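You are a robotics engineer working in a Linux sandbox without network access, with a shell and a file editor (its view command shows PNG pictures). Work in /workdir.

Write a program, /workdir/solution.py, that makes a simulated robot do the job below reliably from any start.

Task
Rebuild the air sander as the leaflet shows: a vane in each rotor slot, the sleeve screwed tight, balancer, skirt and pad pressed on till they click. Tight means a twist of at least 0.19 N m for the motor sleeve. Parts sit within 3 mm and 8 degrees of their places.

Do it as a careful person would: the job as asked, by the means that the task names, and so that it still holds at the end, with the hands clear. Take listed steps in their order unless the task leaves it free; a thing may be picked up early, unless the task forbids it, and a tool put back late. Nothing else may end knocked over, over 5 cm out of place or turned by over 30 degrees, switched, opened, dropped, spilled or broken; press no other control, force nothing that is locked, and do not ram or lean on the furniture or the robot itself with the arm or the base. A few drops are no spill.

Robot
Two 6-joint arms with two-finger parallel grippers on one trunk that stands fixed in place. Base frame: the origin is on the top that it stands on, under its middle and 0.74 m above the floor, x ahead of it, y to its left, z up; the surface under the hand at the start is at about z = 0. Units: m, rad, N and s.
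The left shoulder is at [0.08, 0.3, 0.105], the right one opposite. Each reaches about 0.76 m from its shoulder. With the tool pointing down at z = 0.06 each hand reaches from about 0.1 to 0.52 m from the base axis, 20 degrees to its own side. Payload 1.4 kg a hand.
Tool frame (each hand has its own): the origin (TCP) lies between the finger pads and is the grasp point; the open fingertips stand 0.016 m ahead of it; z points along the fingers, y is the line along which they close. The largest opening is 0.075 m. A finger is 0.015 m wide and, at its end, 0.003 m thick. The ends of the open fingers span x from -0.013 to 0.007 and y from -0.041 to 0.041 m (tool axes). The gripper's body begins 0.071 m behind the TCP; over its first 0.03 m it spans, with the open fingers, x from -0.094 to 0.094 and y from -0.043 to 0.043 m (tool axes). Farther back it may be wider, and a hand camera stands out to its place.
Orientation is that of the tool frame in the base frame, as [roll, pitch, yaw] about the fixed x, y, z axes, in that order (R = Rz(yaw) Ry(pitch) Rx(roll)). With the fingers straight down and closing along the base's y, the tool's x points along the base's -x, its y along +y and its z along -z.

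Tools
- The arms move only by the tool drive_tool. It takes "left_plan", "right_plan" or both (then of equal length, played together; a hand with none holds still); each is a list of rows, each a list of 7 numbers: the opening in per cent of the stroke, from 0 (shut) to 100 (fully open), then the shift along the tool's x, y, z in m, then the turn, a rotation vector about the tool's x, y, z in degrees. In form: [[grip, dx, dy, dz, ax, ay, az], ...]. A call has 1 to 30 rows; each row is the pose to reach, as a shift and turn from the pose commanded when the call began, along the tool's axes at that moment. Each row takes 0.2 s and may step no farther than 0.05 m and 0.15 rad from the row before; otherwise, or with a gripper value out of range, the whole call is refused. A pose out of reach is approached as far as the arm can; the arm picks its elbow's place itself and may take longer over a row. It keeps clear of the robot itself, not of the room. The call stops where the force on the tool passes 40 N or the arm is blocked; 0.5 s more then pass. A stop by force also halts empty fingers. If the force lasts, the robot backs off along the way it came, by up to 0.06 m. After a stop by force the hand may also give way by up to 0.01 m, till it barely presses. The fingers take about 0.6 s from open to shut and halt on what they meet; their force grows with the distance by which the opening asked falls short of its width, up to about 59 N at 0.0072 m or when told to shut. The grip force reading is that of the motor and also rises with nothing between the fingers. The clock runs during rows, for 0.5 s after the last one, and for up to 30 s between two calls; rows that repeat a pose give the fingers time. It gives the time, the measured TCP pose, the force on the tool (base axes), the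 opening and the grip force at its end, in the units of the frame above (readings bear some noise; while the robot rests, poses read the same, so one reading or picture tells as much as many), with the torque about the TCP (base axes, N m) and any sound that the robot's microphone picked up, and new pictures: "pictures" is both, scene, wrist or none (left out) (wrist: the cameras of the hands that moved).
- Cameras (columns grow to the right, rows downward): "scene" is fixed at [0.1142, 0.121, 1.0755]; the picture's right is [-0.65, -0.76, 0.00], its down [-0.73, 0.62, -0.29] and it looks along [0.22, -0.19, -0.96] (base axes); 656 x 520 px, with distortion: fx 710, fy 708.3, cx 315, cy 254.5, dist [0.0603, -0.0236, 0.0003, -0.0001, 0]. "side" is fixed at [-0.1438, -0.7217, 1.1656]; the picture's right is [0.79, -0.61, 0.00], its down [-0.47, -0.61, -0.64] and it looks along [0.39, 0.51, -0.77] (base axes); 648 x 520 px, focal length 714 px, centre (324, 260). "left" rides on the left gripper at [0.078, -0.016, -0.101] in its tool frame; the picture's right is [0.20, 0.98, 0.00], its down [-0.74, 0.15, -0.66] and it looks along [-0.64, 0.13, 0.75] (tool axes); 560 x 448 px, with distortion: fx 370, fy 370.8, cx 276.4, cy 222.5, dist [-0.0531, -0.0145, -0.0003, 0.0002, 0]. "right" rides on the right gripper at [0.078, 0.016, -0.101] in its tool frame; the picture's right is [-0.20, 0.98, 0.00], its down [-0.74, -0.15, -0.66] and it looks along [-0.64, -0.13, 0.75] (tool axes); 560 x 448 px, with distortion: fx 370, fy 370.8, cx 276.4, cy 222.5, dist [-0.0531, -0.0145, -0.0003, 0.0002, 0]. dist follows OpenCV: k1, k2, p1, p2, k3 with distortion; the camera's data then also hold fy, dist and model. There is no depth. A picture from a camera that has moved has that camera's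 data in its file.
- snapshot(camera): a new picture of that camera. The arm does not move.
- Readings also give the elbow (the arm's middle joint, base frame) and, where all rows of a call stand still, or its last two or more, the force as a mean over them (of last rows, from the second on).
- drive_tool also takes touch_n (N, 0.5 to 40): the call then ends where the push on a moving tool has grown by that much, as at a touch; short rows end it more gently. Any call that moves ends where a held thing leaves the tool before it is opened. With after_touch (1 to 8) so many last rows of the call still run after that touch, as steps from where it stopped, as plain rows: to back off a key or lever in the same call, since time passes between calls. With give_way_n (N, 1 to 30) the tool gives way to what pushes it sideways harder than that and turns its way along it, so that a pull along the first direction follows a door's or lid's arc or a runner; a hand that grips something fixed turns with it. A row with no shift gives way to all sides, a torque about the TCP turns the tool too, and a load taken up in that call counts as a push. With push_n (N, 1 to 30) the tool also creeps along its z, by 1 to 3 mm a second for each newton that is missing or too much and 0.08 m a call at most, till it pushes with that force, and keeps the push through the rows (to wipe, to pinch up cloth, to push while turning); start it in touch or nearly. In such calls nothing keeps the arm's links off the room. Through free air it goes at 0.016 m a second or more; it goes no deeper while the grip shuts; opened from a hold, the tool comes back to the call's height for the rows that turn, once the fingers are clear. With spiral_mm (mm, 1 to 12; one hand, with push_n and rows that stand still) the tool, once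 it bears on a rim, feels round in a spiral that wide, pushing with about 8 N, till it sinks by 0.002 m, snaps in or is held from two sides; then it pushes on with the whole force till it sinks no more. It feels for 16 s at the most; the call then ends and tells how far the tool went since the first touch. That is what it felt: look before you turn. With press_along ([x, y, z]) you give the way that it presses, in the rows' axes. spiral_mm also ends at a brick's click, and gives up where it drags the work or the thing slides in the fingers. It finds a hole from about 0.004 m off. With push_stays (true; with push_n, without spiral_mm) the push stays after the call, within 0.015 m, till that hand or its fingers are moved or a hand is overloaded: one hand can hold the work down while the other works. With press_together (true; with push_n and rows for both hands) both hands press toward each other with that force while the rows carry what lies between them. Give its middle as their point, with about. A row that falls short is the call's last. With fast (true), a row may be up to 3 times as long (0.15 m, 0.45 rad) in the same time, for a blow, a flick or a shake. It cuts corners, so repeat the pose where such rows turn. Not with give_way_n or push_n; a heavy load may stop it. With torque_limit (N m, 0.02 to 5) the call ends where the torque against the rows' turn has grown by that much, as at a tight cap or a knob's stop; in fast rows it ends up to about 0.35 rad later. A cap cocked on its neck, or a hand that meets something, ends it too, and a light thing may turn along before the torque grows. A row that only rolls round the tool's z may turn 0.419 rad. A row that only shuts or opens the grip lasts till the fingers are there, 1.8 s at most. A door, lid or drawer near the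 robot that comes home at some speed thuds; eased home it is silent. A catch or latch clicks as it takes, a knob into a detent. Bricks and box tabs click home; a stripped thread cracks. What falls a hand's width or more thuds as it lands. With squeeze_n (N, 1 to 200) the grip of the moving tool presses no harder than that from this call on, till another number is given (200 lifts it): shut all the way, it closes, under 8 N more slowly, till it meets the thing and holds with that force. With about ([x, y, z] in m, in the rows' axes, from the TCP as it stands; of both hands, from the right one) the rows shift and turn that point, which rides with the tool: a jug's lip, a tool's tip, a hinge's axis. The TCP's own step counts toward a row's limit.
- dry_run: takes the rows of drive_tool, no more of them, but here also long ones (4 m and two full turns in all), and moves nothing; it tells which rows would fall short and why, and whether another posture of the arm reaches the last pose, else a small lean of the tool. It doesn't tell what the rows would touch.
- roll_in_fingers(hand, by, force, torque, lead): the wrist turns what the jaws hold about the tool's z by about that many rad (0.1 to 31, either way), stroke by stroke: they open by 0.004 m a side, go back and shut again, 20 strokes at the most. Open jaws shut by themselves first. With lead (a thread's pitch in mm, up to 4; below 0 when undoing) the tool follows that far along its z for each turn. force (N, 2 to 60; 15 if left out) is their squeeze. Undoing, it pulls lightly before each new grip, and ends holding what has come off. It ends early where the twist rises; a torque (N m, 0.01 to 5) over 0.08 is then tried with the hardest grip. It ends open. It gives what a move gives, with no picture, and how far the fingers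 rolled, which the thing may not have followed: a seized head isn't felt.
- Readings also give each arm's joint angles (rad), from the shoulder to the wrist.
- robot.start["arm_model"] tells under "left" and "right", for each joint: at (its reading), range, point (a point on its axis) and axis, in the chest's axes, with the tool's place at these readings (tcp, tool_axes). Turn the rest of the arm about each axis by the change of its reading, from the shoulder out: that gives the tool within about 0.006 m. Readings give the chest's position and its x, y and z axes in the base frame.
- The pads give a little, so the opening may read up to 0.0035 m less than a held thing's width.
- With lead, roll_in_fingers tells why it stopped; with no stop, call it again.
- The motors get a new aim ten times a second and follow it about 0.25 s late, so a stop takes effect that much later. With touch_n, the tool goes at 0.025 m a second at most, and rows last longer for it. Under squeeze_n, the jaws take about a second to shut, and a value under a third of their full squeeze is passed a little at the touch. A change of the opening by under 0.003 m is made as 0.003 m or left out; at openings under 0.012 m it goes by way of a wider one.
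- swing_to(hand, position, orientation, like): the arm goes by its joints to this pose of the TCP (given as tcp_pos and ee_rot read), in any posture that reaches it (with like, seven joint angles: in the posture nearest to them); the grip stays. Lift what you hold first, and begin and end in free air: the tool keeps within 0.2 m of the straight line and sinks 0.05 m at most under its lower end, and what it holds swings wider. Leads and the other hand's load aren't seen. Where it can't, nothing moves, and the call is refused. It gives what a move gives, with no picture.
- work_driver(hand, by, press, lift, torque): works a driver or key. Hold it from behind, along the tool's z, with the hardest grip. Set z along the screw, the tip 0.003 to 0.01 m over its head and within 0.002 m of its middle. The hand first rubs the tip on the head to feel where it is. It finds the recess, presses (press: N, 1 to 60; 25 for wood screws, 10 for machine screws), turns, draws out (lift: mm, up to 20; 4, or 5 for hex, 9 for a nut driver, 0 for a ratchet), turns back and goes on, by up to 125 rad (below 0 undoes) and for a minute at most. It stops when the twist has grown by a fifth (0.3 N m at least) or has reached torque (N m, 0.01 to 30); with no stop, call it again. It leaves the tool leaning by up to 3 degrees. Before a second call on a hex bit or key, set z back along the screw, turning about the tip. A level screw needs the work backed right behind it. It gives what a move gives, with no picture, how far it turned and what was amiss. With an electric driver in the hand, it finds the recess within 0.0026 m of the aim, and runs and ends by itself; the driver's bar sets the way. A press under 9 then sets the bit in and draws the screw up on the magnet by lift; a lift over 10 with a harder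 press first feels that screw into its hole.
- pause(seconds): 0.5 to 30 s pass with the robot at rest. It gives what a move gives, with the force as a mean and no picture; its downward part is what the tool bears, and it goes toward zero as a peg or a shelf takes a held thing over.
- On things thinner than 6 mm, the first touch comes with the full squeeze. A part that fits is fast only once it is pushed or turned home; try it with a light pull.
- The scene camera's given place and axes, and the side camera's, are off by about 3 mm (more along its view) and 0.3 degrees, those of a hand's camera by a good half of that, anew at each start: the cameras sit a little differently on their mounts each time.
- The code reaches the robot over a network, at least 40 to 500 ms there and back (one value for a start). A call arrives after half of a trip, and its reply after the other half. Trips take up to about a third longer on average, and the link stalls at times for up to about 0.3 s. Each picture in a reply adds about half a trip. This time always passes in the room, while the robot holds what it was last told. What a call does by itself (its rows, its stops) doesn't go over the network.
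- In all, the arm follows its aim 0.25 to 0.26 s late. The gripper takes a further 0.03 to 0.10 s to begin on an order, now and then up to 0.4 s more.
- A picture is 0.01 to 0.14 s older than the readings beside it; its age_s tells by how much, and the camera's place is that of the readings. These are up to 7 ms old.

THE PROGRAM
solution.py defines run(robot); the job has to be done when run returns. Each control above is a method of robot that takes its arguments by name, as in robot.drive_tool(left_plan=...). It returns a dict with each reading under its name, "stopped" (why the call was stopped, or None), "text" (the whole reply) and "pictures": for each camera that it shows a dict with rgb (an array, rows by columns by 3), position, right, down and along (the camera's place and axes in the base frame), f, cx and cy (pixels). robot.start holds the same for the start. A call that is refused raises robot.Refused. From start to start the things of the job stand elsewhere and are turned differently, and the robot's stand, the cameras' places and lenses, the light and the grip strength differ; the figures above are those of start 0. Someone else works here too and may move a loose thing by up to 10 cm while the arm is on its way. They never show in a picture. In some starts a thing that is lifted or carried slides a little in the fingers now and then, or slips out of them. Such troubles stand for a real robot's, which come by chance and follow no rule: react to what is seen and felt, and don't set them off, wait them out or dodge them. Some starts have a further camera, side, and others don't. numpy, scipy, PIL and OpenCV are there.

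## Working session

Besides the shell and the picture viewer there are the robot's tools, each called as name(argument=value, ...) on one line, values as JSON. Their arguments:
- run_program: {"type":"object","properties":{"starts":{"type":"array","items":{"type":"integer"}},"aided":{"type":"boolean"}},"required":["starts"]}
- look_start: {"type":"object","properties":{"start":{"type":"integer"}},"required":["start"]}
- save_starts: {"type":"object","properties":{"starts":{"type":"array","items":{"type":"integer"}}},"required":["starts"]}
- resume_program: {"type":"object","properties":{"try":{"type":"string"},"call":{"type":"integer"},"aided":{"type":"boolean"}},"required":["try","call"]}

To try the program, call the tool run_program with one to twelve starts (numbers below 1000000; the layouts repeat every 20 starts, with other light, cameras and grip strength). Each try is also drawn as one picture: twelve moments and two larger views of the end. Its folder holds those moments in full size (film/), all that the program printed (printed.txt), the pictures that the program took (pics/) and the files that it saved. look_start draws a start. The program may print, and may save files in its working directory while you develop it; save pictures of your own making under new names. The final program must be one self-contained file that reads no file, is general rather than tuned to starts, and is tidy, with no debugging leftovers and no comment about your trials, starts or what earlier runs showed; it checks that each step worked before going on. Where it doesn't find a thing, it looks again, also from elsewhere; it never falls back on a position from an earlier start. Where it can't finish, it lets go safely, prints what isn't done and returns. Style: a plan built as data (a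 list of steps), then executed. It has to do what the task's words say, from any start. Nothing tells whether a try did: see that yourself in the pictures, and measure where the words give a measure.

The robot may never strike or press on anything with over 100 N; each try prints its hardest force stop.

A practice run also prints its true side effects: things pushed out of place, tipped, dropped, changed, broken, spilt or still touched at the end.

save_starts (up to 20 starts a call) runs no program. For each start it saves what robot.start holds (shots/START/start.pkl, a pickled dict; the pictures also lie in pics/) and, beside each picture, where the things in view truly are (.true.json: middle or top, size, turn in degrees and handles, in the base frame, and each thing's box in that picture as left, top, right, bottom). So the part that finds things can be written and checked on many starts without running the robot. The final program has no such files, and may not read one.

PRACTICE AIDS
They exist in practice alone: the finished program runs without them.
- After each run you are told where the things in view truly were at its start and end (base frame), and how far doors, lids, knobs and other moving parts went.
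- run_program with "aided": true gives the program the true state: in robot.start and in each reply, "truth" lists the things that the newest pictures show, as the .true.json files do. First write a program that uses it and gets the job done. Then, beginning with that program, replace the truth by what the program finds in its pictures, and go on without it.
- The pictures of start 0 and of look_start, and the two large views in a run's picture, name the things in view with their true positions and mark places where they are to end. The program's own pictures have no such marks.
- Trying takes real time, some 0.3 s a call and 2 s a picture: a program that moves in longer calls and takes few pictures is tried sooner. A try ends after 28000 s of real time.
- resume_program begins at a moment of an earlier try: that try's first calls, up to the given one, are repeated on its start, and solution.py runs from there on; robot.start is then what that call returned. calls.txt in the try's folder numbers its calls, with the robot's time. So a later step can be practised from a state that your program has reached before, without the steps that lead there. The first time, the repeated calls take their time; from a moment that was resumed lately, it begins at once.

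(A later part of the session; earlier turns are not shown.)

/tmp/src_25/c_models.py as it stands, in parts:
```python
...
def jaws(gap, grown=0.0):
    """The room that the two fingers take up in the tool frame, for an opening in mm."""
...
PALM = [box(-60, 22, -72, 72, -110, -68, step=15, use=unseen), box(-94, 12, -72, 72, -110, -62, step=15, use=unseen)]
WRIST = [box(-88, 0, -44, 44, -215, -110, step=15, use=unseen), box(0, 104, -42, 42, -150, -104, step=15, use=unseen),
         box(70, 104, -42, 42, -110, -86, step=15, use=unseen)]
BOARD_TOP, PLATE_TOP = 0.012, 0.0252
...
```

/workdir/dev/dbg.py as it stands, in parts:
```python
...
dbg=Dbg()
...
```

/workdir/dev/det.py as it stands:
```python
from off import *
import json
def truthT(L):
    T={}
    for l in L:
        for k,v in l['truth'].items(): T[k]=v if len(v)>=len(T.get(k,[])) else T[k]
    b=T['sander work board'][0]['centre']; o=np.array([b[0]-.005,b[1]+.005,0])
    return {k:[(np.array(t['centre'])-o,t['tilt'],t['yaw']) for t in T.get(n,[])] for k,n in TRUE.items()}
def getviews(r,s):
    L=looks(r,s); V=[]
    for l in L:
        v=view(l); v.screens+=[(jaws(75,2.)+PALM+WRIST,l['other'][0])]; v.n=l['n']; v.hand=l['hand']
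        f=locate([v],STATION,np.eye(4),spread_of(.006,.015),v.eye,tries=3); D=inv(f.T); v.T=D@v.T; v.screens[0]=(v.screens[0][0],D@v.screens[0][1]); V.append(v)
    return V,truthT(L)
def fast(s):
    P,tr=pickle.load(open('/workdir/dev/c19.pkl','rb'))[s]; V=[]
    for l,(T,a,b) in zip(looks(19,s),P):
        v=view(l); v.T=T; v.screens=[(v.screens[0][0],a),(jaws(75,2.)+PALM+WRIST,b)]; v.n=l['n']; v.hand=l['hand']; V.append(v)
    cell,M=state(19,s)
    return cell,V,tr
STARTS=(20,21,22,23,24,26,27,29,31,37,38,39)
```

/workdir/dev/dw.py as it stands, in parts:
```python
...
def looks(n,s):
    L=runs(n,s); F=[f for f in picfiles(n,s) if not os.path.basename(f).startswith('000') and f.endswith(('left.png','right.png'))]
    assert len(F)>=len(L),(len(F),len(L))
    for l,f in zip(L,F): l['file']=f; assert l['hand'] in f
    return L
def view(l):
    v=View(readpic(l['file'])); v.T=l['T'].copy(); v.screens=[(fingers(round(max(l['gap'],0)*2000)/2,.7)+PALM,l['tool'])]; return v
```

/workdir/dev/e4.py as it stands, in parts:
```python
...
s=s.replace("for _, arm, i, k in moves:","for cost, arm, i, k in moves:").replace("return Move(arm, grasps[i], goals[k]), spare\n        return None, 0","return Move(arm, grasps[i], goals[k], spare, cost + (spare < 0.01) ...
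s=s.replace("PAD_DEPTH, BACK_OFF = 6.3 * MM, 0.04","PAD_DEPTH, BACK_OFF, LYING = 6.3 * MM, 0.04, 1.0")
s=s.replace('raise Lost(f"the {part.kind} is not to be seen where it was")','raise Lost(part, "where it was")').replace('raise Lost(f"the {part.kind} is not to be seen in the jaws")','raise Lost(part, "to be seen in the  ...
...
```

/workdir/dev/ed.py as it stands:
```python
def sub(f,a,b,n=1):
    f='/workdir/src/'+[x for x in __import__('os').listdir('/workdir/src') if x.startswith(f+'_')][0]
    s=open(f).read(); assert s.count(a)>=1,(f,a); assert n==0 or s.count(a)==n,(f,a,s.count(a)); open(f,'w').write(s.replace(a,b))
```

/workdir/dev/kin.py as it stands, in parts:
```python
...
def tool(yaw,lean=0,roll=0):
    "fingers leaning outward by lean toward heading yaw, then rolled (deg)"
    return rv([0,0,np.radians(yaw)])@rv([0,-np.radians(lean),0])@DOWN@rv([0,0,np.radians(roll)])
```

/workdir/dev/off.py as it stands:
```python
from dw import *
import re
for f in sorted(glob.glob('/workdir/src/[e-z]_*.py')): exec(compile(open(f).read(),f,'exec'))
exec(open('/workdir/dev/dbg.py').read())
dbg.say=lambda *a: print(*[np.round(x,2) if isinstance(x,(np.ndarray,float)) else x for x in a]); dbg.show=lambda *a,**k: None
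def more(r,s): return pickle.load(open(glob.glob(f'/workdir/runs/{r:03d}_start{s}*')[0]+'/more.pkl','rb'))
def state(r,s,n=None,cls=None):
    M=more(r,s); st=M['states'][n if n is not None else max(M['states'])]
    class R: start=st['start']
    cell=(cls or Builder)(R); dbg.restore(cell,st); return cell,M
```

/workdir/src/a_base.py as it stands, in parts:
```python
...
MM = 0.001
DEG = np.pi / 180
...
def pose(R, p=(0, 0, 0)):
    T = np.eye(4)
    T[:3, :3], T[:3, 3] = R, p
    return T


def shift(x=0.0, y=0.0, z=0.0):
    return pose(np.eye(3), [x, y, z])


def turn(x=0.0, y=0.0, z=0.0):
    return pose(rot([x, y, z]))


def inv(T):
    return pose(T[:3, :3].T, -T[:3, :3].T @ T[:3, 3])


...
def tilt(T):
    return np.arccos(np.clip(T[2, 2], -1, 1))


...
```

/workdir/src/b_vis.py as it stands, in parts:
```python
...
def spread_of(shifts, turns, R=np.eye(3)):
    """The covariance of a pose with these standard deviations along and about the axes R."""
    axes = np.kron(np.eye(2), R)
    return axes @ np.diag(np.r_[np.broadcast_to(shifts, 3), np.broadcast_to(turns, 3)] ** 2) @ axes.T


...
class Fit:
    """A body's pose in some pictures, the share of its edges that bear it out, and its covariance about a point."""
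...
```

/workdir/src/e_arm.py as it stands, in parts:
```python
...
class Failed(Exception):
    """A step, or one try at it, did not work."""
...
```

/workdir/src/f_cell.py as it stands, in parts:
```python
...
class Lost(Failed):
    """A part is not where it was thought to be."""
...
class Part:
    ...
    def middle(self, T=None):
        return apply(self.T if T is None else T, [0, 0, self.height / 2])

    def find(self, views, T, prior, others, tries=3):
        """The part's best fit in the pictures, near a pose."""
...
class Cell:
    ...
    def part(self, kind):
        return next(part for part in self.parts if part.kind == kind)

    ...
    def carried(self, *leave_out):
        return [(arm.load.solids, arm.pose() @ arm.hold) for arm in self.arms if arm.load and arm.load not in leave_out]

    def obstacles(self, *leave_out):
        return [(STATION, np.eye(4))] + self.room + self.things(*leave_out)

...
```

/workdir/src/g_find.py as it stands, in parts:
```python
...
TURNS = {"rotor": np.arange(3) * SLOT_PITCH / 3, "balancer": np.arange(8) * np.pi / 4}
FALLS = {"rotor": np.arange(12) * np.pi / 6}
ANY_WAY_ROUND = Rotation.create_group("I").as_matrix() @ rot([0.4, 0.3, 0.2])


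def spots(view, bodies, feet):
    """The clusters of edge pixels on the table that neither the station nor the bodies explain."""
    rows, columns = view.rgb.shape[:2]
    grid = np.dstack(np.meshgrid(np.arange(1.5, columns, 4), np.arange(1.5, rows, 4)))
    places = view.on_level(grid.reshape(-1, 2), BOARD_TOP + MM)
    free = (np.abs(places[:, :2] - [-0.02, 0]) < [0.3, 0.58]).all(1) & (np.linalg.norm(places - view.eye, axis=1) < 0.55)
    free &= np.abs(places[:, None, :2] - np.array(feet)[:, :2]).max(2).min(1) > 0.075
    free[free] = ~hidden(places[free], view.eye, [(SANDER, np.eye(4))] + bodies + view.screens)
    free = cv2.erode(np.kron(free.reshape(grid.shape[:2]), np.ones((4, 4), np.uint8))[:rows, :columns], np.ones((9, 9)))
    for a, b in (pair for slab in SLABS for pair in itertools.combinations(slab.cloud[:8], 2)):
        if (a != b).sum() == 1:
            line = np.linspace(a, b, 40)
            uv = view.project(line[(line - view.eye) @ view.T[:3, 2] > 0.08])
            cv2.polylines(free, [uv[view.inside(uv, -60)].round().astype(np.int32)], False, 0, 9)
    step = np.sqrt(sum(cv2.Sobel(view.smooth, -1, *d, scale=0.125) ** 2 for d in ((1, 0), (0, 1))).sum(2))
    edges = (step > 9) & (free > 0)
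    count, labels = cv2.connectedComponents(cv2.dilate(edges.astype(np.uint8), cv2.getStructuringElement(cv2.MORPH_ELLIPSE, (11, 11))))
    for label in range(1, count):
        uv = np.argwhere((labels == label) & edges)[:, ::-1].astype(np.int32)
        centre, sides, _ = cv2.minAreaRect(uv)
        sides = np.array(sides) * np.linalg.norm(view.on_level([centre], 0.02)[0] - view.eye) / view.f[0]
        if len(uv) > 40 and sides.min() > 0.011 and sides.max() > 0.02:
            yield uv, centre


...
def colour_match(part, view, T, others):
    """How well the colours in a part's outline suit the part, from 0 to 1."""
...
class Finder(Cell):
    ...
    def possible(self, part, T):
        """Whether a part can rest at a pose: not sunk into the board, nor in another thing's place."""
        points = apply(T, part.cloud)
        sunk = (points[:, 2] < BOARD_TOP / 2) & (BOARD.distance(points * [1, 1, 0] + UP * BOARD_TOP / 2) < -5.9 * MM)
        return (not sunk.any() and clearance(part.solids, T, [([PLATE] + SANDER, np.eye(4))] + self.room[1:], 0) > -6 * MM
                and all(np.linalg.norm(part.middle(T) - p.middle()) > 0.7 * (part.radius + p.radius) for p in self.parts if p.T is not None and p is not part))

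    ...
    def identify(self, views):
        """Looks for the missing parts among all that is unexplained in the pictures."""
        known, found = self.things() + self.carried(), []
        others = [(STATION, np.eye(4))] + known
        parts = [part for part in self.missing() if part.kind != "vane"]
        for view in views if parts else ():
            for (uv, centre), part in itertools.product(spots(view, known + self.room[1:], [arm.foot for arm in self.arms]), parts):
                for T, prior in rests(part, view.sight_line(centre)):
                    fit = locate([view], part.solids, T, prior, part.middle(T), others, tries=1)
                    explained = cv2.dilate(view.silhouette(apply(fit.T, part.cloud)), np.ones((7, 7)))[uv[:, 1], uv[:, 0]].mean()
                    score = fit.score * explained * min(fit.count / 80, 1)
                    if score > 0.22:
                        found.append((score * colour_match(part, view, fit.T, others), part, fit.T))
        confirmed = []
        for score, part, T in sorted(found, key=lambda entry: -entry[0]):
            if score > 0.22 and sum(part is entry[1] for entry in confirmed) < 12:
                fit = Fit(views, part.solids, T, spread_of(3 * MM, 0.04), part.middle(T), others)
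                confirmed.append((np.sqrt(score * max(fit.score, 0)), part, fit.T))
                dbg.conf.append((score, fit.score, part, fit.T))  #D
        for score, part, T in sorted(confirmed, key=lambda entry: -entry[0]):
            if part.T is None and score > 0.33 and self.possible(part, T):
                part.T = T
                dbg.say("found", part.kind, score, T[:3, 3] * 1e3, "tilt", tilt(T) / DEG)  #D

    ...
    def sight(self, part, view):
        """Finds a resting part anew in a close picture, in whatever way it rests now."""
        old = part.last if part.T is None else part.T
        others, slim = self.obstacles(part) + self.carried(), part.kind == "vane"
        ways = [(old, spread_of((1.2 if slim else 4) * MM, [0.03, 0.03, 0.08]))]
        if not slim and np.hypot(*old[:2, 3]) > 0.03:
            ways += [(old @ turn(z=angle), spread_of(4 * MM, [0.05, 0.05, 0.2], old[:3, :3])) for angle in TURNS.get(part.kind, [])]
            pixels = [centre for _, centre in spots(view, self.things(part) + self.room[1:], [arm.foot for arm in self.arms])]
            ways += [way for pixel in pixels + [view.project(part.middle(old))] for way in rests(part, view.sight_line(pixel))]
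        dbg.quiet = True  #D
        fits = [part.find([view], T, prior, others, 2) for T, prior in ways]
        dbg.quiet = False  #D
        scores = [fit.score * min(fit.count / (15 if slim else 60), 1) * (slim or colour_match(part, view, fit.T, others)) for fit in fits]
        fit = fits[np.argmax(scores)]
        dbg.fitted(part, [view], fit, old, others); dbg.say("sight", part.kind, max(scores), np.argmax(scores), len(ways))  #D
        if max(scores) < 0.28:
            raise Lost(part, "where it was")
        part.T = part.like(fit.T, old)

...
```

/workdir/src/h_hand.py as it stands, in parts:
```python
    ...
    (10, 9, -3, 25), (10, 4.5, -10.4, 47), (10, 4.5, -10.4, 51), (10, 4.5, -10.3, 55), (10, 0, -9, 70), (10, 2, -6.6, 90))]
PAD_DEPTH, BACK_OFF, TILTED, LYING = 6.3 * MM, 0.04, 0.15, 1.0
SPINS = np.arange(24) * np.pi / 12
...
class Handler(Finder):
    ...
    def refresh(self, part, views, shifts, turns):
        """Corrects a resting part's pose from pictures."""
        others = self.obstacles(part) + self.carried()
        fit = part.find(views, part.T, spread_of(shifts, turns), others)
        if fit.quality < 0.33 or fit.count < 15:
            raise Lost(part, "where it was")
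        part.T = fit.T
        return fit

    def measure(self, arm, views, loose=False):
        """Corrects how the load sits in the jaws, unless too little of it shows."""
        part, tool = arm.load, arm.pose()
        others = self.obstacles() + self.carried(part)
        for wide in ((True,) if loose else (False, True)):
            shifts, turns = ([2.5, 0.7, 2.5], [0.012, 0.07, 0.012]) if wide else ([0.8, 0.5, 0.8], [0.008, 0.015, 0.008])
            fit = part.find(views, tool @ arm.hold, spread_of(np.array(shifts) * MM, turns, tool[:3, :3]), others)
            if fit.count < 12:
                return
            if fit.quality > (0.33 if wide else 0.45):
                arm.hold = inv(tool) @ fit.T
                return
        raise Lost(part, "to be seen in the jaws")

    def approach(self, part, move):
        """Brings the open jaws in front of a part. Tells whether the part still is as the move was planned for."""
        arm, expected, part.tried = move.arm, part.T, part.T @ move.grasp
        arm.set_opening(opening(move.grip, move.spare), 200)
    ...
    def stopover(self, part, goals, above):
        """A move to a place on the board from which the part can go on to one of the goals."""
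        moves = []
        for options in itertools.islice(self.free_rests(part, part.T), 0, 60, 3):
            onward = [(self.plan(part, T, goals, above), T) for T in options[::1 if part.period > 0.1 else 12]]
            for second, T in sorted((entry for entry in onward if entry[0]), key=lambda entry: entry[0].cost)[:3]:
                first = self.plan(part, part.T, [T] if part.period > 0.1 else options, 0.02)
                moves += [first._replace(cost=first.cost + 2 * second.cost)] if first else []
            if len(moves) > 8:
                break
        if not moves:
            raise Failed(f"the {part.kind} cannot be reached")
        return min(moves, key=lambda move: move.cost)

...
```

View /workdir/v/a.png

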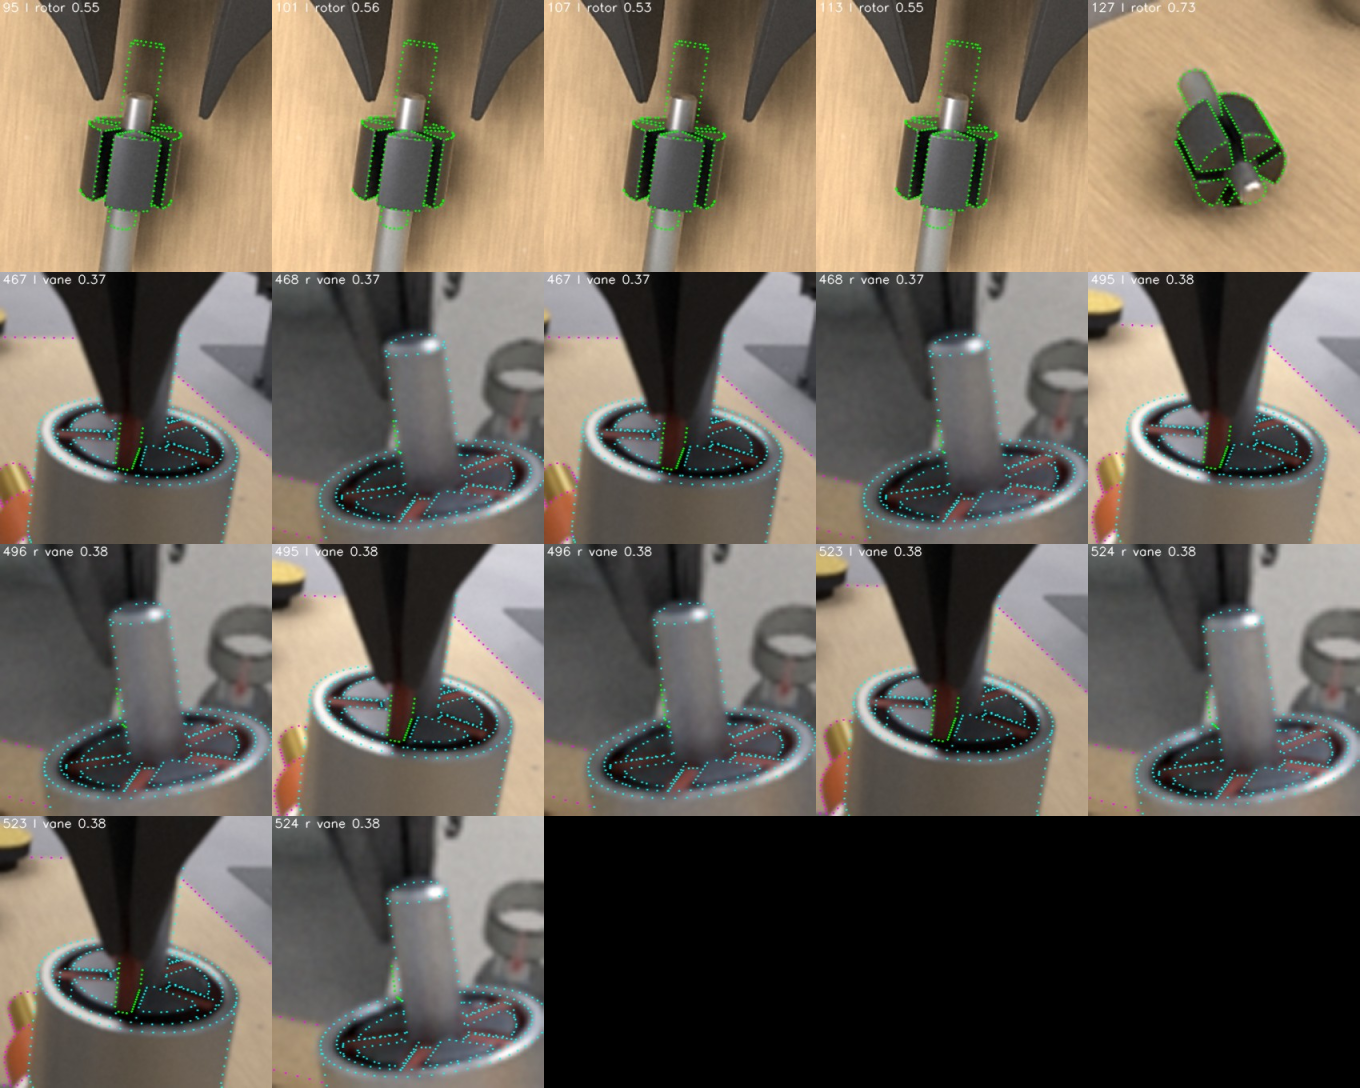

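```bash
cd /workdir/dev; ./lg 29 74 415 470 "look \|step " | head -60; ./lg 29 74 586 640 "look \|step " | grep -v "fit rotor"| head -60; grep -h "hold \[" /workdir/runs/029_start*/log.txt | grep "gap [12]\." | sed 's/.*hold//' | tr -d '[]' | awk '{printf "%s,%s ", $1,$3}'
```

```text
[416 499s] fit rotor q=0.59 n=220 at [-0.06 -0.68 80.75] up [ 0.02 -0.28] yaw -154.2 d [ 0.15 -0.27 -0.16 -0.71 -0.85 12. ]
[416 499s] fit vane q=0.51 n=37 at [-7.9 7.6 91.69] up [ 0.75 -0.14] yaw 133.9 d [ 0.03 0.32 0.94 2.44 13.09 1.43]
[416 499s] fit vane q=0.50 n=37 at [-7.86 7.66 91.77] up [ 0.62 -0.46] yaw 133.9 d [ 0.05 0.33 -4.98 7.97 10.88 1.41]
[416 499s] fit vane q=0.49 n=37 at [-7.82 7.77 91.86] up [ 0.45 -0.84] yaw 133.9 d [ 0.06 0.37 -10.89 14.59 7.82 1.39]
[416 499s] vane sits? 4 [(np.float64(0.45), np.float64(0.9)), (np.float64(0.43), np.float64(1.0)), (np.float64(0.37), np.float64(1.1))]
[416 499s] === mark 416 STEP 7 vane real 1553
[416 499s] plan vane left direct lean 33 6.35 0.02 [-0.13 0.38 1.73 1.09 0.98 -1.69] [ 0.72 0.36 1.39 1.22 0.99 -1.27]
[419 506s] fit vane q=0.62 n=39 at [105.26 295.29 11.46] up [-0.05 -0. ] yaw -88.6 d [ 0.25 0.29 -0.54 0.07 -0.81 24.11]
[419 506s] sight vane 0.55 0 1
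[421 508s] fit vane q=0.60 n=41 at [105.07 294.91 12.16] up [-0.11 -0.01] yaw -88.5 d [-0.2 -0.37 0.7 0.08 -1.06 1.75]
[427 515s] fit vane q=0.61 n=39 at [105.38 295.18 11.26] up [-0.11 -0.05] yaw -88.4 d [ 0.31 0.26 -0.9 0.76 -0.04 2.41]
[429 516s] fit vane q=0.61 n=39 at [105.46 295.09 11.24] up [-0.21 -0.09] yaw -88.2 d [ 0.06 -0.1 -0.02 0.58 -1.81 2.48]
[431 519s] shut vane 1.8 53.0
[433 520s] fit vane q=0.65 n=26 at [106.15 295.65 33.52] up [-0.65 -0.22] yaw -88.1 d [ 0.49 -0.07 0.8 1.1 -2.71 2.27]
[433 520s] hold [ 6.17 0.52 28.55] gap 1.8
[435 526s] === mark 435 vane above real 1591
[437 526s] fit vane q=0.57 n=51 at [ 5.21 13.61 121.35] up [0.35 0.31] yaw -118.4 d [ 0.22 0.28 -0.19 -0.27 -0.86 0.71]
[437 526s] fit rotor q=0.53 n=225 at [ 0.06 -0.78 80.79] up [-0.08 -0.12] yaw -155.4 d [ 0.07 -0.02 0.04 -2.75 -1.75 -20.39]
[437 526s] align [ -4.41 2.63 0.48 5.38 -6.14 -16.15]
[440 528s] fit vane q=0.57 n=49 at [ 7.8 15.07 119.79] up [-0.1 0.43] yaw -119.6 d [-0.06 0.03 -0.22 0.36 -0.74 -0.18]
[440 528s] fit rotor q=0.51 n=235 at [ 0.14 -0.77 80.78] up [-0.1 -0.04] yaw -155.8 d [ 0.07 0.06 -0.01 -1.39 -0.24 -8.21]
[440 528s] align [-1.99 1.21 1.99 7.59 1.78 -4.04]
[443 531s] fit vane q=0.46 n=27 at [ 9.02 9.65 112.37] up [-0.16 0.49] yaw -119.4 d [-0.06 -0.06 0.12 -0.48 -0.38 -0.47]
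[443 531s] fit rotor q=0.51 n=214 at [ 0.11 -0.8 80.78] up [-0.08 -0.02] yaw -156.3 d [-0.01 -0.02 0. -0.38 0.38 -8.24]
[443 531s] align [ 1.92 -2.47 1.92 8.62 2.67 -15.28]
[446 533s] fit vane q=0.35 n=39 at [ 6.14 9.34 112.87] up [0.39 0.94] yaw -120.4 d [ 0. 0.02 -0.07 0.19 0.17 -1.25]
[446 533s] fit vane q=0.35 n=38 at [ 6.13 9.31 112.81] up [0.33 0.79] yaw -120.5 d [-0.02 -0.04 -0.13 2.83 -0.88 -2.98]
[446 533s] fit rotor q=0.51 n=227 at [ 0.03 -0.91 80.82] up [-0.12 0.07] yaw -155.7 d [-0.1 -0.07 0.04 -1.63 -0.79 10.63]
[446 533s] align [ 0.32 -0.3 1.51 13.82 -5.69 13.36]
[449 536s] fit vane q=0.41 n=41 at [ 5.66 9.58 114.65] up [0.4 0.76] yaw -119.9 d [ 0.12 0.24 0.05 0.34 -0.58 0.91]
[449 536s] fit vane q=0.43 n=41 at [ 6.03 10.39 115.11] up [0.22 0.46] yaw -119.9 d [ 0.46 1. 0.5 5.63 -3.73 1.84]
[449 536s] fit rotor q=0.50 n=231 at [ 0.08 -0.97 80.9 ] up [-0.1 0.15] yaw -155.9 d [ 0.06 -0.02 0.08 -1.3 0.39 -3.98]
[449 536s] align [ 1.17 0.43 -0.72 7.99 -3.79 -0.6 ]
[452 538s] fit vane q=0.41 n=39 at [ 5.79 9.82 115.1 ] up [0.25 0.71] yaw -120.0 d [ 0.08 0.19 0.1 -0.18 -0.79 0.12]
[452 538s] fit vane q=0.41 n=40 at [ 6.17 10.62 115.52] up [0.19 0.67] yaw -120.0 d [ 0.45 0.98 0.52 0.51 -1.85 0.14]
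[452 538s] fit rotor q=0.51 n=228 at [ 0.12 -0.95 80.82] up [-0.06 0.19] yaw -155.6 d [ 0.06 0.04 -0.08 -0.65 0.72 5.74]
[452 538s] align [ 1.36 0.39 -1.22 11.67 -3.34 7.25]
[455 540s] fit vane q=0.39 n=38 at [ 5.85 10.04 115.71] up [0.17 0.84] yaw -120.3 d [-0.03 0.05 0.18 0.18 -0.53 -0.15]
[455 540s] fit vane q=0.39 n=37 at [ 6.1 10.62 116.06] up [-0.07 0.47] yaw -120.3 d [ 0.18 0.56 0.54 6.55 -4.77 -0.35]
[455 540s] fit rotor q=0.50 n=229 at [ 0.09 -0.97 80.8 ] up [-0.06 0.23] yaw -155.7 d [-0.03 0. -0.02 -0.7 -0.08 -2.01]
[455 540s] align [ 1.34 0.44 -1.78 8.26 1.24 9.78]
[458 542s] fit vane q=0.35 n=34 at [ 6.41 9.97 112.28] up [0.22 0.44] yaw -120.8 d [-0.03 0.02 0.04 0.03 0.56 -0.32]
[458 542s] fit vane q=0.35 n=34 at [ 6.46 10.08 112.39] up [0.41 0.69] yaw -120.9 d [ 0.04 0.17 0.15 -4.42 3.84 -0.71]
[458 542s] fit rotor q=0.52 n=224 at [-0.19 -1.03 80.74] up [-0.12 0.19] yaw -155.5 d [-0.31 -0.08 -0.06 0.64 -1.07 3.8 ]
[458 542s] align [ 1.32 -0.39 1.83 12.13 -7.02 24.16]
[461 544s] fit vane q=0.39 n=33 at [ 6.5 10.25 112.61] up [0.41 0.72] yaw -120.9 d [ 0.02 -0.01 -0.08 -0.05 0.18 -0.14]
[461 544s] fit vane q=0.39 n=34 at [ 6.41 10.06 112.51] up [0.53 0.89] yaw -120.9 d [-0.05 -0.17 -0.18 -3.06 2.3 -0.21]
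[461 544s] fit rotor q=0.50 n=225 at [-0.34 -1.17 80.77] up [-0.13 0.17] yaw -155.3 d [-0.15 -0.15 0.03 0.3 -0.06 4.07]
[461 544s] align [ 1.49 -0.46 1.74 15.72 -9.01 28.33]
[464 546s] fit vane q=0.36 n=36 at [ 6.23 10. 112.81] up [0.67 0.86] yaw -120.6 d [ 0. -0. -0.04 -0.33 0.39 -0.09]
[464 546s] fit vane q=0.38 n=34 at [ 6.1 9.74 112.69] up [0.94 1.31] yaw -120.6 d [-0.08 -0.19 -0.16 -8.04 5.14 -0.22]
[464 546s] fit rotor q=0.48 n=226 at [-0.45 -1.28 80.83] up [-0.2 0.18] yaw -155.1 d [-0.14 -0.11 0.06 -0.22 -1.18 3.45]
[464 546s] align [ 1.24 -0.48 1.6 23.03 -16.14 27.77]
[466 551s] sunk 6.88 [-0.56 50.58 -3.5 -6.24 -4.5 0.18]
[468 551s] fit vane q=0.37 n=34 at [ 6.15 9.69 112.17] up [1.32 1.18] yaw -120.6 d [-0.12 -0.02 0.17 0.54 0.6 -0.41]
[468 551s] fit vane q=0.37 n=34 at [ 6.14 9.7 112.22] up [1.27 1.02] yaw -120.6 d [-0.13 -0.05 0.22 3.42 -0.26 -1.05]
[468 551s] seen [ 1.06 0.74 8.4 -18.07 21.91 -27.42]
[468 551s] BLOCKED vane
[586 652s] fit vane q=0.51 n=27 at [ 5.92 7.8 112.25] up [-0.36 -0.88] yaw -120.1 d [-0.09 -0.06 -0.07 3.54 -0.33 0.3 ]
[590 660s] === mark 590 vane above real 2176
[592 660s] fit vane q=0.63 n=47 at [ 5.7 14.41 117.82] up [0.68 0.03] yaw -119.9 d [ 0.11 -0.21 -0.12 -0.49 -0.88 -0.6 ]
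[592 660s] align [ -2.58 1.95 3.79 0.54 -11.93 15.87]
[595 662s] fit vane q=0.40 n=41 at [ 4.97 9.74 114.37] up [0.05 0.2 ] yaw -119.0 d [ 0.07 0.26 0.07 0.42 -0.49 0.06]
[595 662s] fit vane q=0.41 n=41 at [ 5.21 10.25 114.68] up [-0.1 -0.08] yaw -119.1 d [ 0.29 0.72 0.38 5.38 -3.14 -0.28]
[595 662s] align [ 1.3 0.4 -0.36 -1.49 1.8 7.56]
[598 665s] fit vane q=0.39 n=38 at [ 5.5 9.96 114.64] up [-0.35 0.08] yaw -119.5 d [-0.06 -0.05 0.06 0.05 -0.14 -0.42]
[598 665s] fit vane q=0.39 n=38 at [ 5.46 9.89 114.62] up [-0.42 -0.03] yaw -119.6 d [-0.11 -0.14 0.04 2. -1.45 -0.98]
[598 665s] align [ 1. -0.02 -0.26 -0.53 7.38 15.09]
[601 667s] fit vane q=0.37 n=37 at [ 5. 9.08 114.86] up [-0.41 0.24] yaw -119.9 d [-0.02 -0.03 -0.07 0.22 -0.13 -0.52]
[601 667s] fit vane q=0.38 n=37 at [ 4.83 8.64 114.57] up [-0.57 -0.01] yaw -120.0 d [-0.21 -0.51 -0.36 4.65 -2.91 -1.15]
[601 667s] align [ 0.05 -0.07 0.09 -0.35 9.86 18.7 ]
[603 672s] sunk 6.53 [ 0.45 51.44 -5.24 -3.28 -4.74 -3.25]
[605 672s] fit vane q=0.39 n=34 at [ 5.06 8.1 111.82] up [-0.11 -0.29] yaw -119.8 d [-0.14 -0.14 -0.01 0.11 0.8 0.6 ]
[605 672s] fit vane q=0.45 n=27 at [ 5. 8.04 111.8 ] up [-0.05 -0.24] yaw -119.7 d [-0.18 -0.19 -0.03 -0.74 1.96 1.72]
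[605 672s] seen [ 0.26 -0.6 7.64 4.17 -0.78 -14.96]
[605 672s] BLOCKED vane
[608 674s] fit vane q=0.37 n=36 at [ 5.03 8.1 112.2 ] up [ 0.27 -0.29] yaw -119.1 d [-0. -0.14 -0.15 0.16 0.59 -0.08]
[608 674s] fit vane q=0.44 n=28 at [ 5.05 8.21 112.24] up [ 0.23 -0.41] yaw -119.1 d [ 0.01 -0.06 -0.11 2.37 -0.13 0.5 ]
[608 674s] align [-0.51 -0.17 2.44 -7.2 -4.05 -5.96]
[611 676s] fit vane q=0.39 n=38 at [ 4.96 8.07 113.89] up [ 0.03 -0.24] yaw -119.1 d [-0.02 -0.19 -0.08 -0.17 0.53 0.08]
[611 676s] fit vane q=0.42 n=37 at [ 4.49 6.96 113.26] up [ 0.18 -0.02] yaw -119.1 d [-0.46 -1.25 -0.72 -4.06 3.13 0.33]
[611 676s] align [-1.83 -0.4 1.44 -0.35 -3.18 -8.69]
[614 679s] fit vane q=0.39 n=39 at [ 5.01 8.81 117.34] up [-0.21 -0.29] yaw -118.1 d [ 0.1 0.21 0.32 0.48 -0.94 -0.01]
[614 679s] fit vane q=0.46 n=39 at [ 5.67 10.55 118.31] up [-0.53 -0.88] yaw -118.0 d [ 0.72 1.85 1.29 10.77 -6.64 1.33]
[614 679s] align [ 1.33 0.34 -3.9 -15.26 9.51 -22.96]
[617 681s] fit vane q=0.41 n=38 at [ 5.19 9.52 117.49] up [-0.43 -0.65] yaw -118.4 d [-0.01 0.08 0.09 0.11 -0.74 -0. ]
[617 681s] fit vane q=0.43 n=37 at [ 5.38 9.97 117.7 ] up [-0.67 -1. ] yaw -118.4 d [ 0.14 0.46 0.3 6.33 -4.97 0.17]
[617 681s] align [ 0.62 0.36 -3.21 -17.39 11.92 -19.61]
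[620 683s] fit vane q=0.38 n=38 at [ 5.43 9.86 113.18] up [-0.28 -1.39] yaw -118.6 d [-0.05 -0.01 -0.22 0.15 0.62 0.44]
[620 683s] fit vane q=0.40 n=39 at [ 4.86 8.46 112.32] up [-0.16 -1.24] yaw -118.6 d [-0.6 -1.38 -1.08 -2.51 2.68 0.72]
[620 683s] align [ -0.97 -0.04 2.21 -21.61 2.94 -14.43]
[623 685s] fit vane q=0.40 n=38 at [ 5.19 8.97 112.47] up [-0.25 -1.37] yaw -118.6 d [-0.01 -0.08 -0.03 0.16 0.65 0.09]
[623 685s] fit vane q=0.40 n=39 at [ 5. 8.52 112.21] up [-0.11 -1.22] yaw -118.6 d [-0.17 -0.5 -0.29 -2.44 3.12 -0.21]
[623 685s] align [ -0.9 -0.14 2.29 -21.34 2. -15.43]
[626 688s] fit vane q=0.42 n=38 at [ 5.1 8.62 116.21] up [-0.54 -0.88] yaw -118.4 d [ 0.18 0.06 0.2 -0.14 -0.62 0.25]
[626 688s] fit vane q=0.43 n=37 at [ 5.31 9.15 116.6 ] up [-0.52 -0.82] yaw -118.4 d [ 0.38 0.6 0.59 -1.06 -0.3 0.19]
[626 688s] align [ -0.17 -0.06 -2.17 -14.3 9.15 -14.14]
[629 690s] fit vane q=0.43 n=38 at [ 5.09 9.11 114.76] up [-0.24 -0.94] yaw -118.4 d [-0.08 0.12 -0.08 0.16 0.34 -0.45]
[629 690s] fit vane q=0.42 n=39 at [ 5.14 9.22 114.79] up [-0.17 -0.81] yaw -118.4 d [-0.03 0.25 -0.06 -2.09 1.59 -0.9 ]
[629 690s] align [ -0.38 0.12 -0.39 -14.19 3.14 -16.16]
[630 693s] sunk -2.05 [ 2.44 22.14 -1.17 -10.34 -2.81 2.5 ]
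[632 693s] fit vane q=0.05 n=2 at [ 5.23 9.36 101.51] up [ 1.36 -2.2 ] yaw -118.4 d [-0.01 -0. 0. -0. 0. 0.01]
[632 693s] seen [ 0.06 0.29 -2.39 38.54 23.39 15.13]
[636 696s] fit vane q=0.54 n=15 at [ 5. 8.48 90.43] up [-0.41 0.15] yaw 60.3 d [-0.27 -0.12 -0.37 -2.58 -7.23 -0.26]
[636 696s] fit vane q=0.47 n=17 at [ 5.19 9.02 90.94] up [-0.31 -0.04] yaw 60.3 d [-0.06 0.4 -5.86 0.68 -5.38 -0.14]
[636 696s] fit vane q=0.11 n=57 at [ 4.83 8.27 103.51] up [ 0.04 -0.08] yaw 60.5 d [-0.36 -0.36 0.7 1.32 0.71 3.3 ]
[636 696s] vane sits? 3 [(np.float64(0.41), np.float64(-0.4)), (np.float64(0.35), np.float64(0.1)), (np.float64(0.1), np.float64(12.7))]
[636 696s] === mark 636 STEP 8 front plate real 2347
[636 696s] sits? front plate [ 77.86 198.71 98.69] 0.78 False
[636 696s] plan front plate right direct lean 22 3.04 0.02 [ 0.37 -0.41 2.52 0.75 1.33 -0.68] [0.85 0.22 1.56 0.99 1.6 0.02]
[639 702s] fit front plate q=0.82 n=82 at [ -77.79 -200.56 11.69] up [ 0.12 -0.13] yaw 0.0 d [ 0.36 -0.78 -0.62 -8.38 -6.46 0.85]
[639 702s] sight front plate 0.78 6 7
5.83,26.65 7.62,27.48 6.51,27.36 7.,26.81 7.07,28.49 5.54,27.01 6.02,28.42 5.53,27.6 6.93,28.67 5.26,27.5 7.22,27.98 7.66,28.1 6.14,27.72 6.65,27.46 5.9,27.41 5.16,28.35 6.05,26.36 6.8,26.82 5.95,26.58 5.27,27.73 6.82,27.82 5.89,27.46 6.39,28.1 6.52,27.32 5.58,28.36 5.31,28.02 5.94,27.21 6.98,28.24 5.2,27.62 5.56,28.27 6.46,27.02 5.94,27.48 6.47,27.6 7.2,26.85 5.57,27.28 5.24,27.65 6.33,27.71 6.1,27.05 6.45,28.2 6.17,28.55 5.65,27.31 6.7,27.34 7.06,27.21 8.02,27.84 5.93,27.09 6.66,28.21 8.02,29.15 5.31,27.94 6.11,28.04 5.9,27.96 
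```

```bash
cd /workdir/dev; python3 - <<'E'
from ed import *
sub('h','''        part, tool = arm.load, arm.pose()
        others = self.obstacles() + self.carried(part)
        for wide in ((True,) if loose else (False, True)):
            shifts, turns = ([2.5, 0.7, 2.5], [0.012, 0.07, 0.012]) if wide else ([0.8, 0.5, 0.8], [0.008, 0.015, 0.008])
            fit = part.find(views, tool @ arm.hold, spread_of(np.array(shifts) * MM, turns, tool[:3, :3]), others)
            if fit.count < 12:
                return
            if fit.quality > (0.33 if wide else 0.45):
                arm.hold = inv(tool) @ fit.T
                return
        raise Lost(part, "to be seen in the jaws")
''','''        part, tool = arm.load, arm.pose()

        def within(shifts, turns):
            prior = spread_of(np.array(shifts) * MM, turns, tool[:3, :3])
            return part.find(views, tool @ arm.hold, prior, self.obstacles() + self.carried(part))

        fit = None if loose else within([0.7, 0.5, 0.7], [0.008, 0.015, 0.008])
        if loose or fit.quality < 0.48:
            slid = within([2.5, 0.7, 2.5], [0.012, 0.07, 0.012])
            fit = slid if loose or (slid.quality > fit.quality + 0.08 and slid.count > 0.8 * fit.count) else fit
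        if fit.count >= 12:
            if fit.quality < FAINT:
                raise Lost(part, "to be seen in the jaws")
            arm.hold = inv(tool) @ fit.T
''')
sub('h','''        if fit.quality < 0.33 or fit.count < 15:
            raise Lost(part, "where it was")
        part.T = fit.T
        return fit
''','''        if fit.quality < (0.33 if part.seated else FAINT) or fit.count < 15:
            raise Lost(part, "where it was")
        part.T = fit.T
''')
sub('h','''            raise Failed(f"the {part.kind} cannot be reached")''','''            raise Lost(part, "within reach")''')
sub('h','PAD_DEPTH, BACK_OFF, TILTED, LYING = 6.3 * MM, 0.04, 0.15, 1.0','PAD_DEPTH, BACK_OFF = 6.3 * MM, 0.04')
sub('g','''ANY_WAY_ROUND = Rotation''','''END_FOR_END = shift(z=0.04) @ turn(x=np.pi)
ANY_WAY_ROUND = Rotation''')
sub('g','''

def spots(''','''
# From which tilt a part counts as tilted and as lying, and the least share of its edges that shows in a dim picture.
TILTED, LYING, FAINT = 0.15, 1.0, 0.22


def spots(''')
sub('g','sunk = (points[:, 2] < BOARD_TOP / 2) &','sunk = (points[:, 2] < BOARD_TOP - 3.5 * MM) &')
sub('g','''Fit(views, part.solids, T, spread_of(3 * MM, 0.04), part.middle(T), others)''','''Fit(views, part.solids, T, spread_of([3 * MM, 3 * MM, MM], 0.04), part.middle(T), others)''')
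sub('g','''        ways = [(old, spread_of((1.2 if slim else 4) * MM, [0.03, 0.03, 0.08]))]
        if not slim and np.hypot(*old[:2, 3]) > 0.03:
            ways += [(old @ turn(z=angle), spread_of(4 * MM, [0.05, 0.05, 0.2], old[:3, :3])) for angle in TURNS.get(part.kind, [])]
''','''        ways = [(old, spread_of((1.2 if slim else 4) * MM, [0.03, 0.03, 0.08]))]
        roaming = not slim and np.hypot(*old[:2, 3]) > 0.03
        if roaming:
            ends = [old] + [old @ END_FOR_END] * int(part.kind == "rotor" and tilt(old) > LYING)
            ways += [(T @ turn(z=angle), spread_of(4 * MM, [0.05, 0.05, 0.2], T[:3, :3])) for T in ends for angle in TURNS.get(part.kind, [])]
''')
sub('g','''        scores = [fit.score * min(fit.count / (15 if slim else 60), 1) * (slim or colour_match(part, view, fit.T, others)) for fit in fits]
''','''        scores = [fit.score * min(fit.count / (15 if slim else 60), 1) for fit in fits]
        if roaming:
            scores = [score * colour_match(part, view, fit.T, others) * (1 if self.possible(part, fit.T) else 0.6) for score, fit in zip(scores, fits)]
''')
sub('g','if max(scores) < 0.28:','if max(scores) < FAINT + 0.04:')
E
grep -n "refresh(" /workdir/src/*.py | cut -c1-170; cat d10.py; cat > d12.py <<'E'
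from det import *
for a in sys.argv[2:]:
    r=int(sys.argv[1]); s=int(a); M=more(r,s); st=min(M['states']); cell,M=state(r,s,st); L=[l for l in looks(r,s) if l['n']<=st]; V=[]
    tr=truthT(L)
    for l in L:
        v=view(l); v.screens+=[(jaws(75,2.)+PALM+WRIST,l['other'][0])]; V.append(v)
    for p in cell.parts:
        if p.kind!='vane': p.T=None
    say=dbg.say; S=[]; dbg.say=lambda *a: S.append(a)
    t0=time.time(); cell.identify(V); cell.identify(V); dbg.say=say
    sc={a[1]:a[2] for a in S if a[0]=='found'}
    print(s,'%.0fs'%(time.time()-t0),[(p.kind[:5],round(float(sc[p.kind]),2),round(float(np.linalg.norm(p.middle()-tr[p.kind][0][0])*1e3),1),round(float(tilt(p.T)/DEG-tr[p.kind][0][1]))) if p.T is not None and tr[p.kind] else (p.kind,None) for p in cell.parts if p.kind!='vane'],flush=True)
E
export OMP_NUM_THREADS=1 OPENBLAS_NUM_THREADS=1; (python3 d12.py 29 66 69 74 & python3 d12.py 29 77 68 75; wait)
```

```text
/workdir/src/h_hand.py:86:    def refresh(self, part, views, shifts, turns):
/workdir/src/h_hand.py:126:            self.refresh(part, [self.look(arm)], (1.1 if slim else 1.5) * MM, 0.012)
/workdir/src/i_build.py:42:                self.refresh(self.part(step.base), views, 0.3 * MM, [0.005, 0.005, 0.04 if step.kind == "vane" else 0.02])
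/workdir/src/i_build.py:133:        self.refresh(part, self.both(arm), np.array([1, 1, 2]) * MM, [0.025, 0.025, 0.05])
/workdir/src/i_build.py:159:        self.refresh(rotor, [self.look(arm)], 0.4 * MM, [0.01, 0.01, 0.1])
/workdir/src/i_build.py:185:            self.refresh(self.part("rotor"), views, 0.4 * MM, [0.01, 0.01, 0.1])
/workdir/src/i_build.py:271:            self.refresh(sleeve, [self.look(arm)], np.array([0.3, 0.3, 1]) * MM, [0.01, 0.01, 0.05])
/workdir/src/i_build.py:286:                self.refresh(sleeve, [self.look(arm)], np.array([0.3, 0.3, 1]) * MM, [0.01, 0.01, 0.05])
from det import *
say=dbg.say; dbg.say=lambda *a:None
for a in sys.argv[1:]:
    s,kinds=a.split(':'); s=int(s)
    if s==48:
        cell,M=state(25,48,35); V=[]
        for l in looks(25,48)[:16]:
            v=view(l); v.screens+=[(jaws(75,2.)+PALM+WRIST,l['other'][0])]; V.append(v)
        tr=truthT(looks(25,48)[:16])
    else:
        cell,V,tr=fast(s)
        for p in cell.parts: p.T=None
        cell.identify_vanes(V); cell.identify(V)
    for p in cell.parts:
        if p.kind[:3] not in kinds.split(',') and kinds!='all' or (p.kind=='vane' and p is not cell.part('vane')): continue
        old=p.T; p.T=None; dbg.conf=[]; t0=time.time(); cell.sweep(p,V)
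        e=lambda T: min(np.linalg.norm(p.middle(T)-t[0]) for t in tr[p.kind])*1e3
        C=[(c[0],e(c[3])) for c in dbg.conf]
        print(s,p.kind,'good %.2f (#%s) bad %.2f'%(max([c[0] for c in C if c[1]<8],default=0),next((i for i,c in enumerate(C) if c[1]<8),None),max([c[0] for c in C if c[1]>15],default=0)),'e',p.T is not None and round(e(p.T),1),'tilt',p.T is not None and round(tilt(p.T)/DEG),'%.0fs'%(time.time()-t0),flush=True)
        p.T=old
66 69s [('rear ', 0.57, 0.5, 1), ('rotor', 0.6, 0.8, 0), ('cylin', 0.68, 0.7, 0), ('front', 0.55, 4.2, 1), ('sleev', 0.59, 0.7, 0), ('balan', 0.63, 2.9, 0), ('skirt', 0.6, 0.3, 1), ('pad', 0.54, 0.7, -1)]
77 71s [('rear ', 0.46, 0.5, 1), ('rotor', 0.49, 0.6, 0), ('cylin', 0.36, 1.1, 4), ('front', 0.71, 0.8, 2), ('sleev', 0.72, 0.3, 0), ('balan', 0.51, 5.6, 7), ('skirt', 0.68, 1.1, 1), ('pad', 0.72, 2.2, 1)]
68 85s [('rear ', 0.57, 0.3, 2), ('rotor', None), ('cylin', 0.52, 3.3, 3), ('front', 0.76, 0.5, 1), ('sleev', 0.77, 0.5, 0), ('balan', 0.41, 4.0, 1), ('skirt', 0.71, 1.0, 0), ('pad', 0.55, 0.7, 1)]
69 101s [('rear ', 0.63, 0.3, 1), ('rotor', 0.51, 17.5, 1), ('cylin', 0.72, 0.6, 0), ('front', 0.76, 0.9, 1), ('sleev', 0.57, 0.8, 1), ('balan', 0.43, 2.9, 0), ('skirt', 0.64, 3.1, 0), ('pad', 0.73, 0.3, 0)]
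75 75s [('rear ', 0.53, 0.4, 1), ('rotor', 0.54, 0.8, 1), ('cylin', 0.71, 0.3, 1), ('front', 0.64, 2.7, 0), ('sleev', 0.54, 0.9, 0), ('balan', 0.5, 3.7, 2), ('skirt', 0.6, 1.4, 0), ('pad', 0.59, 0.4, 1)]
74 83s [('rear ', 0.47, 0.4, 1), ('rotor', None), ('cylin', 0.66, 1.3, 1), ('front', 0.71, 0.4, 1), ('sleev', 0.64, 0.4, 1), ('balan', 0.54, 2.7, 0), ('skirt', 0.76, 1.6, 1), ('pad', 0.79, 1.2, 1)]
```

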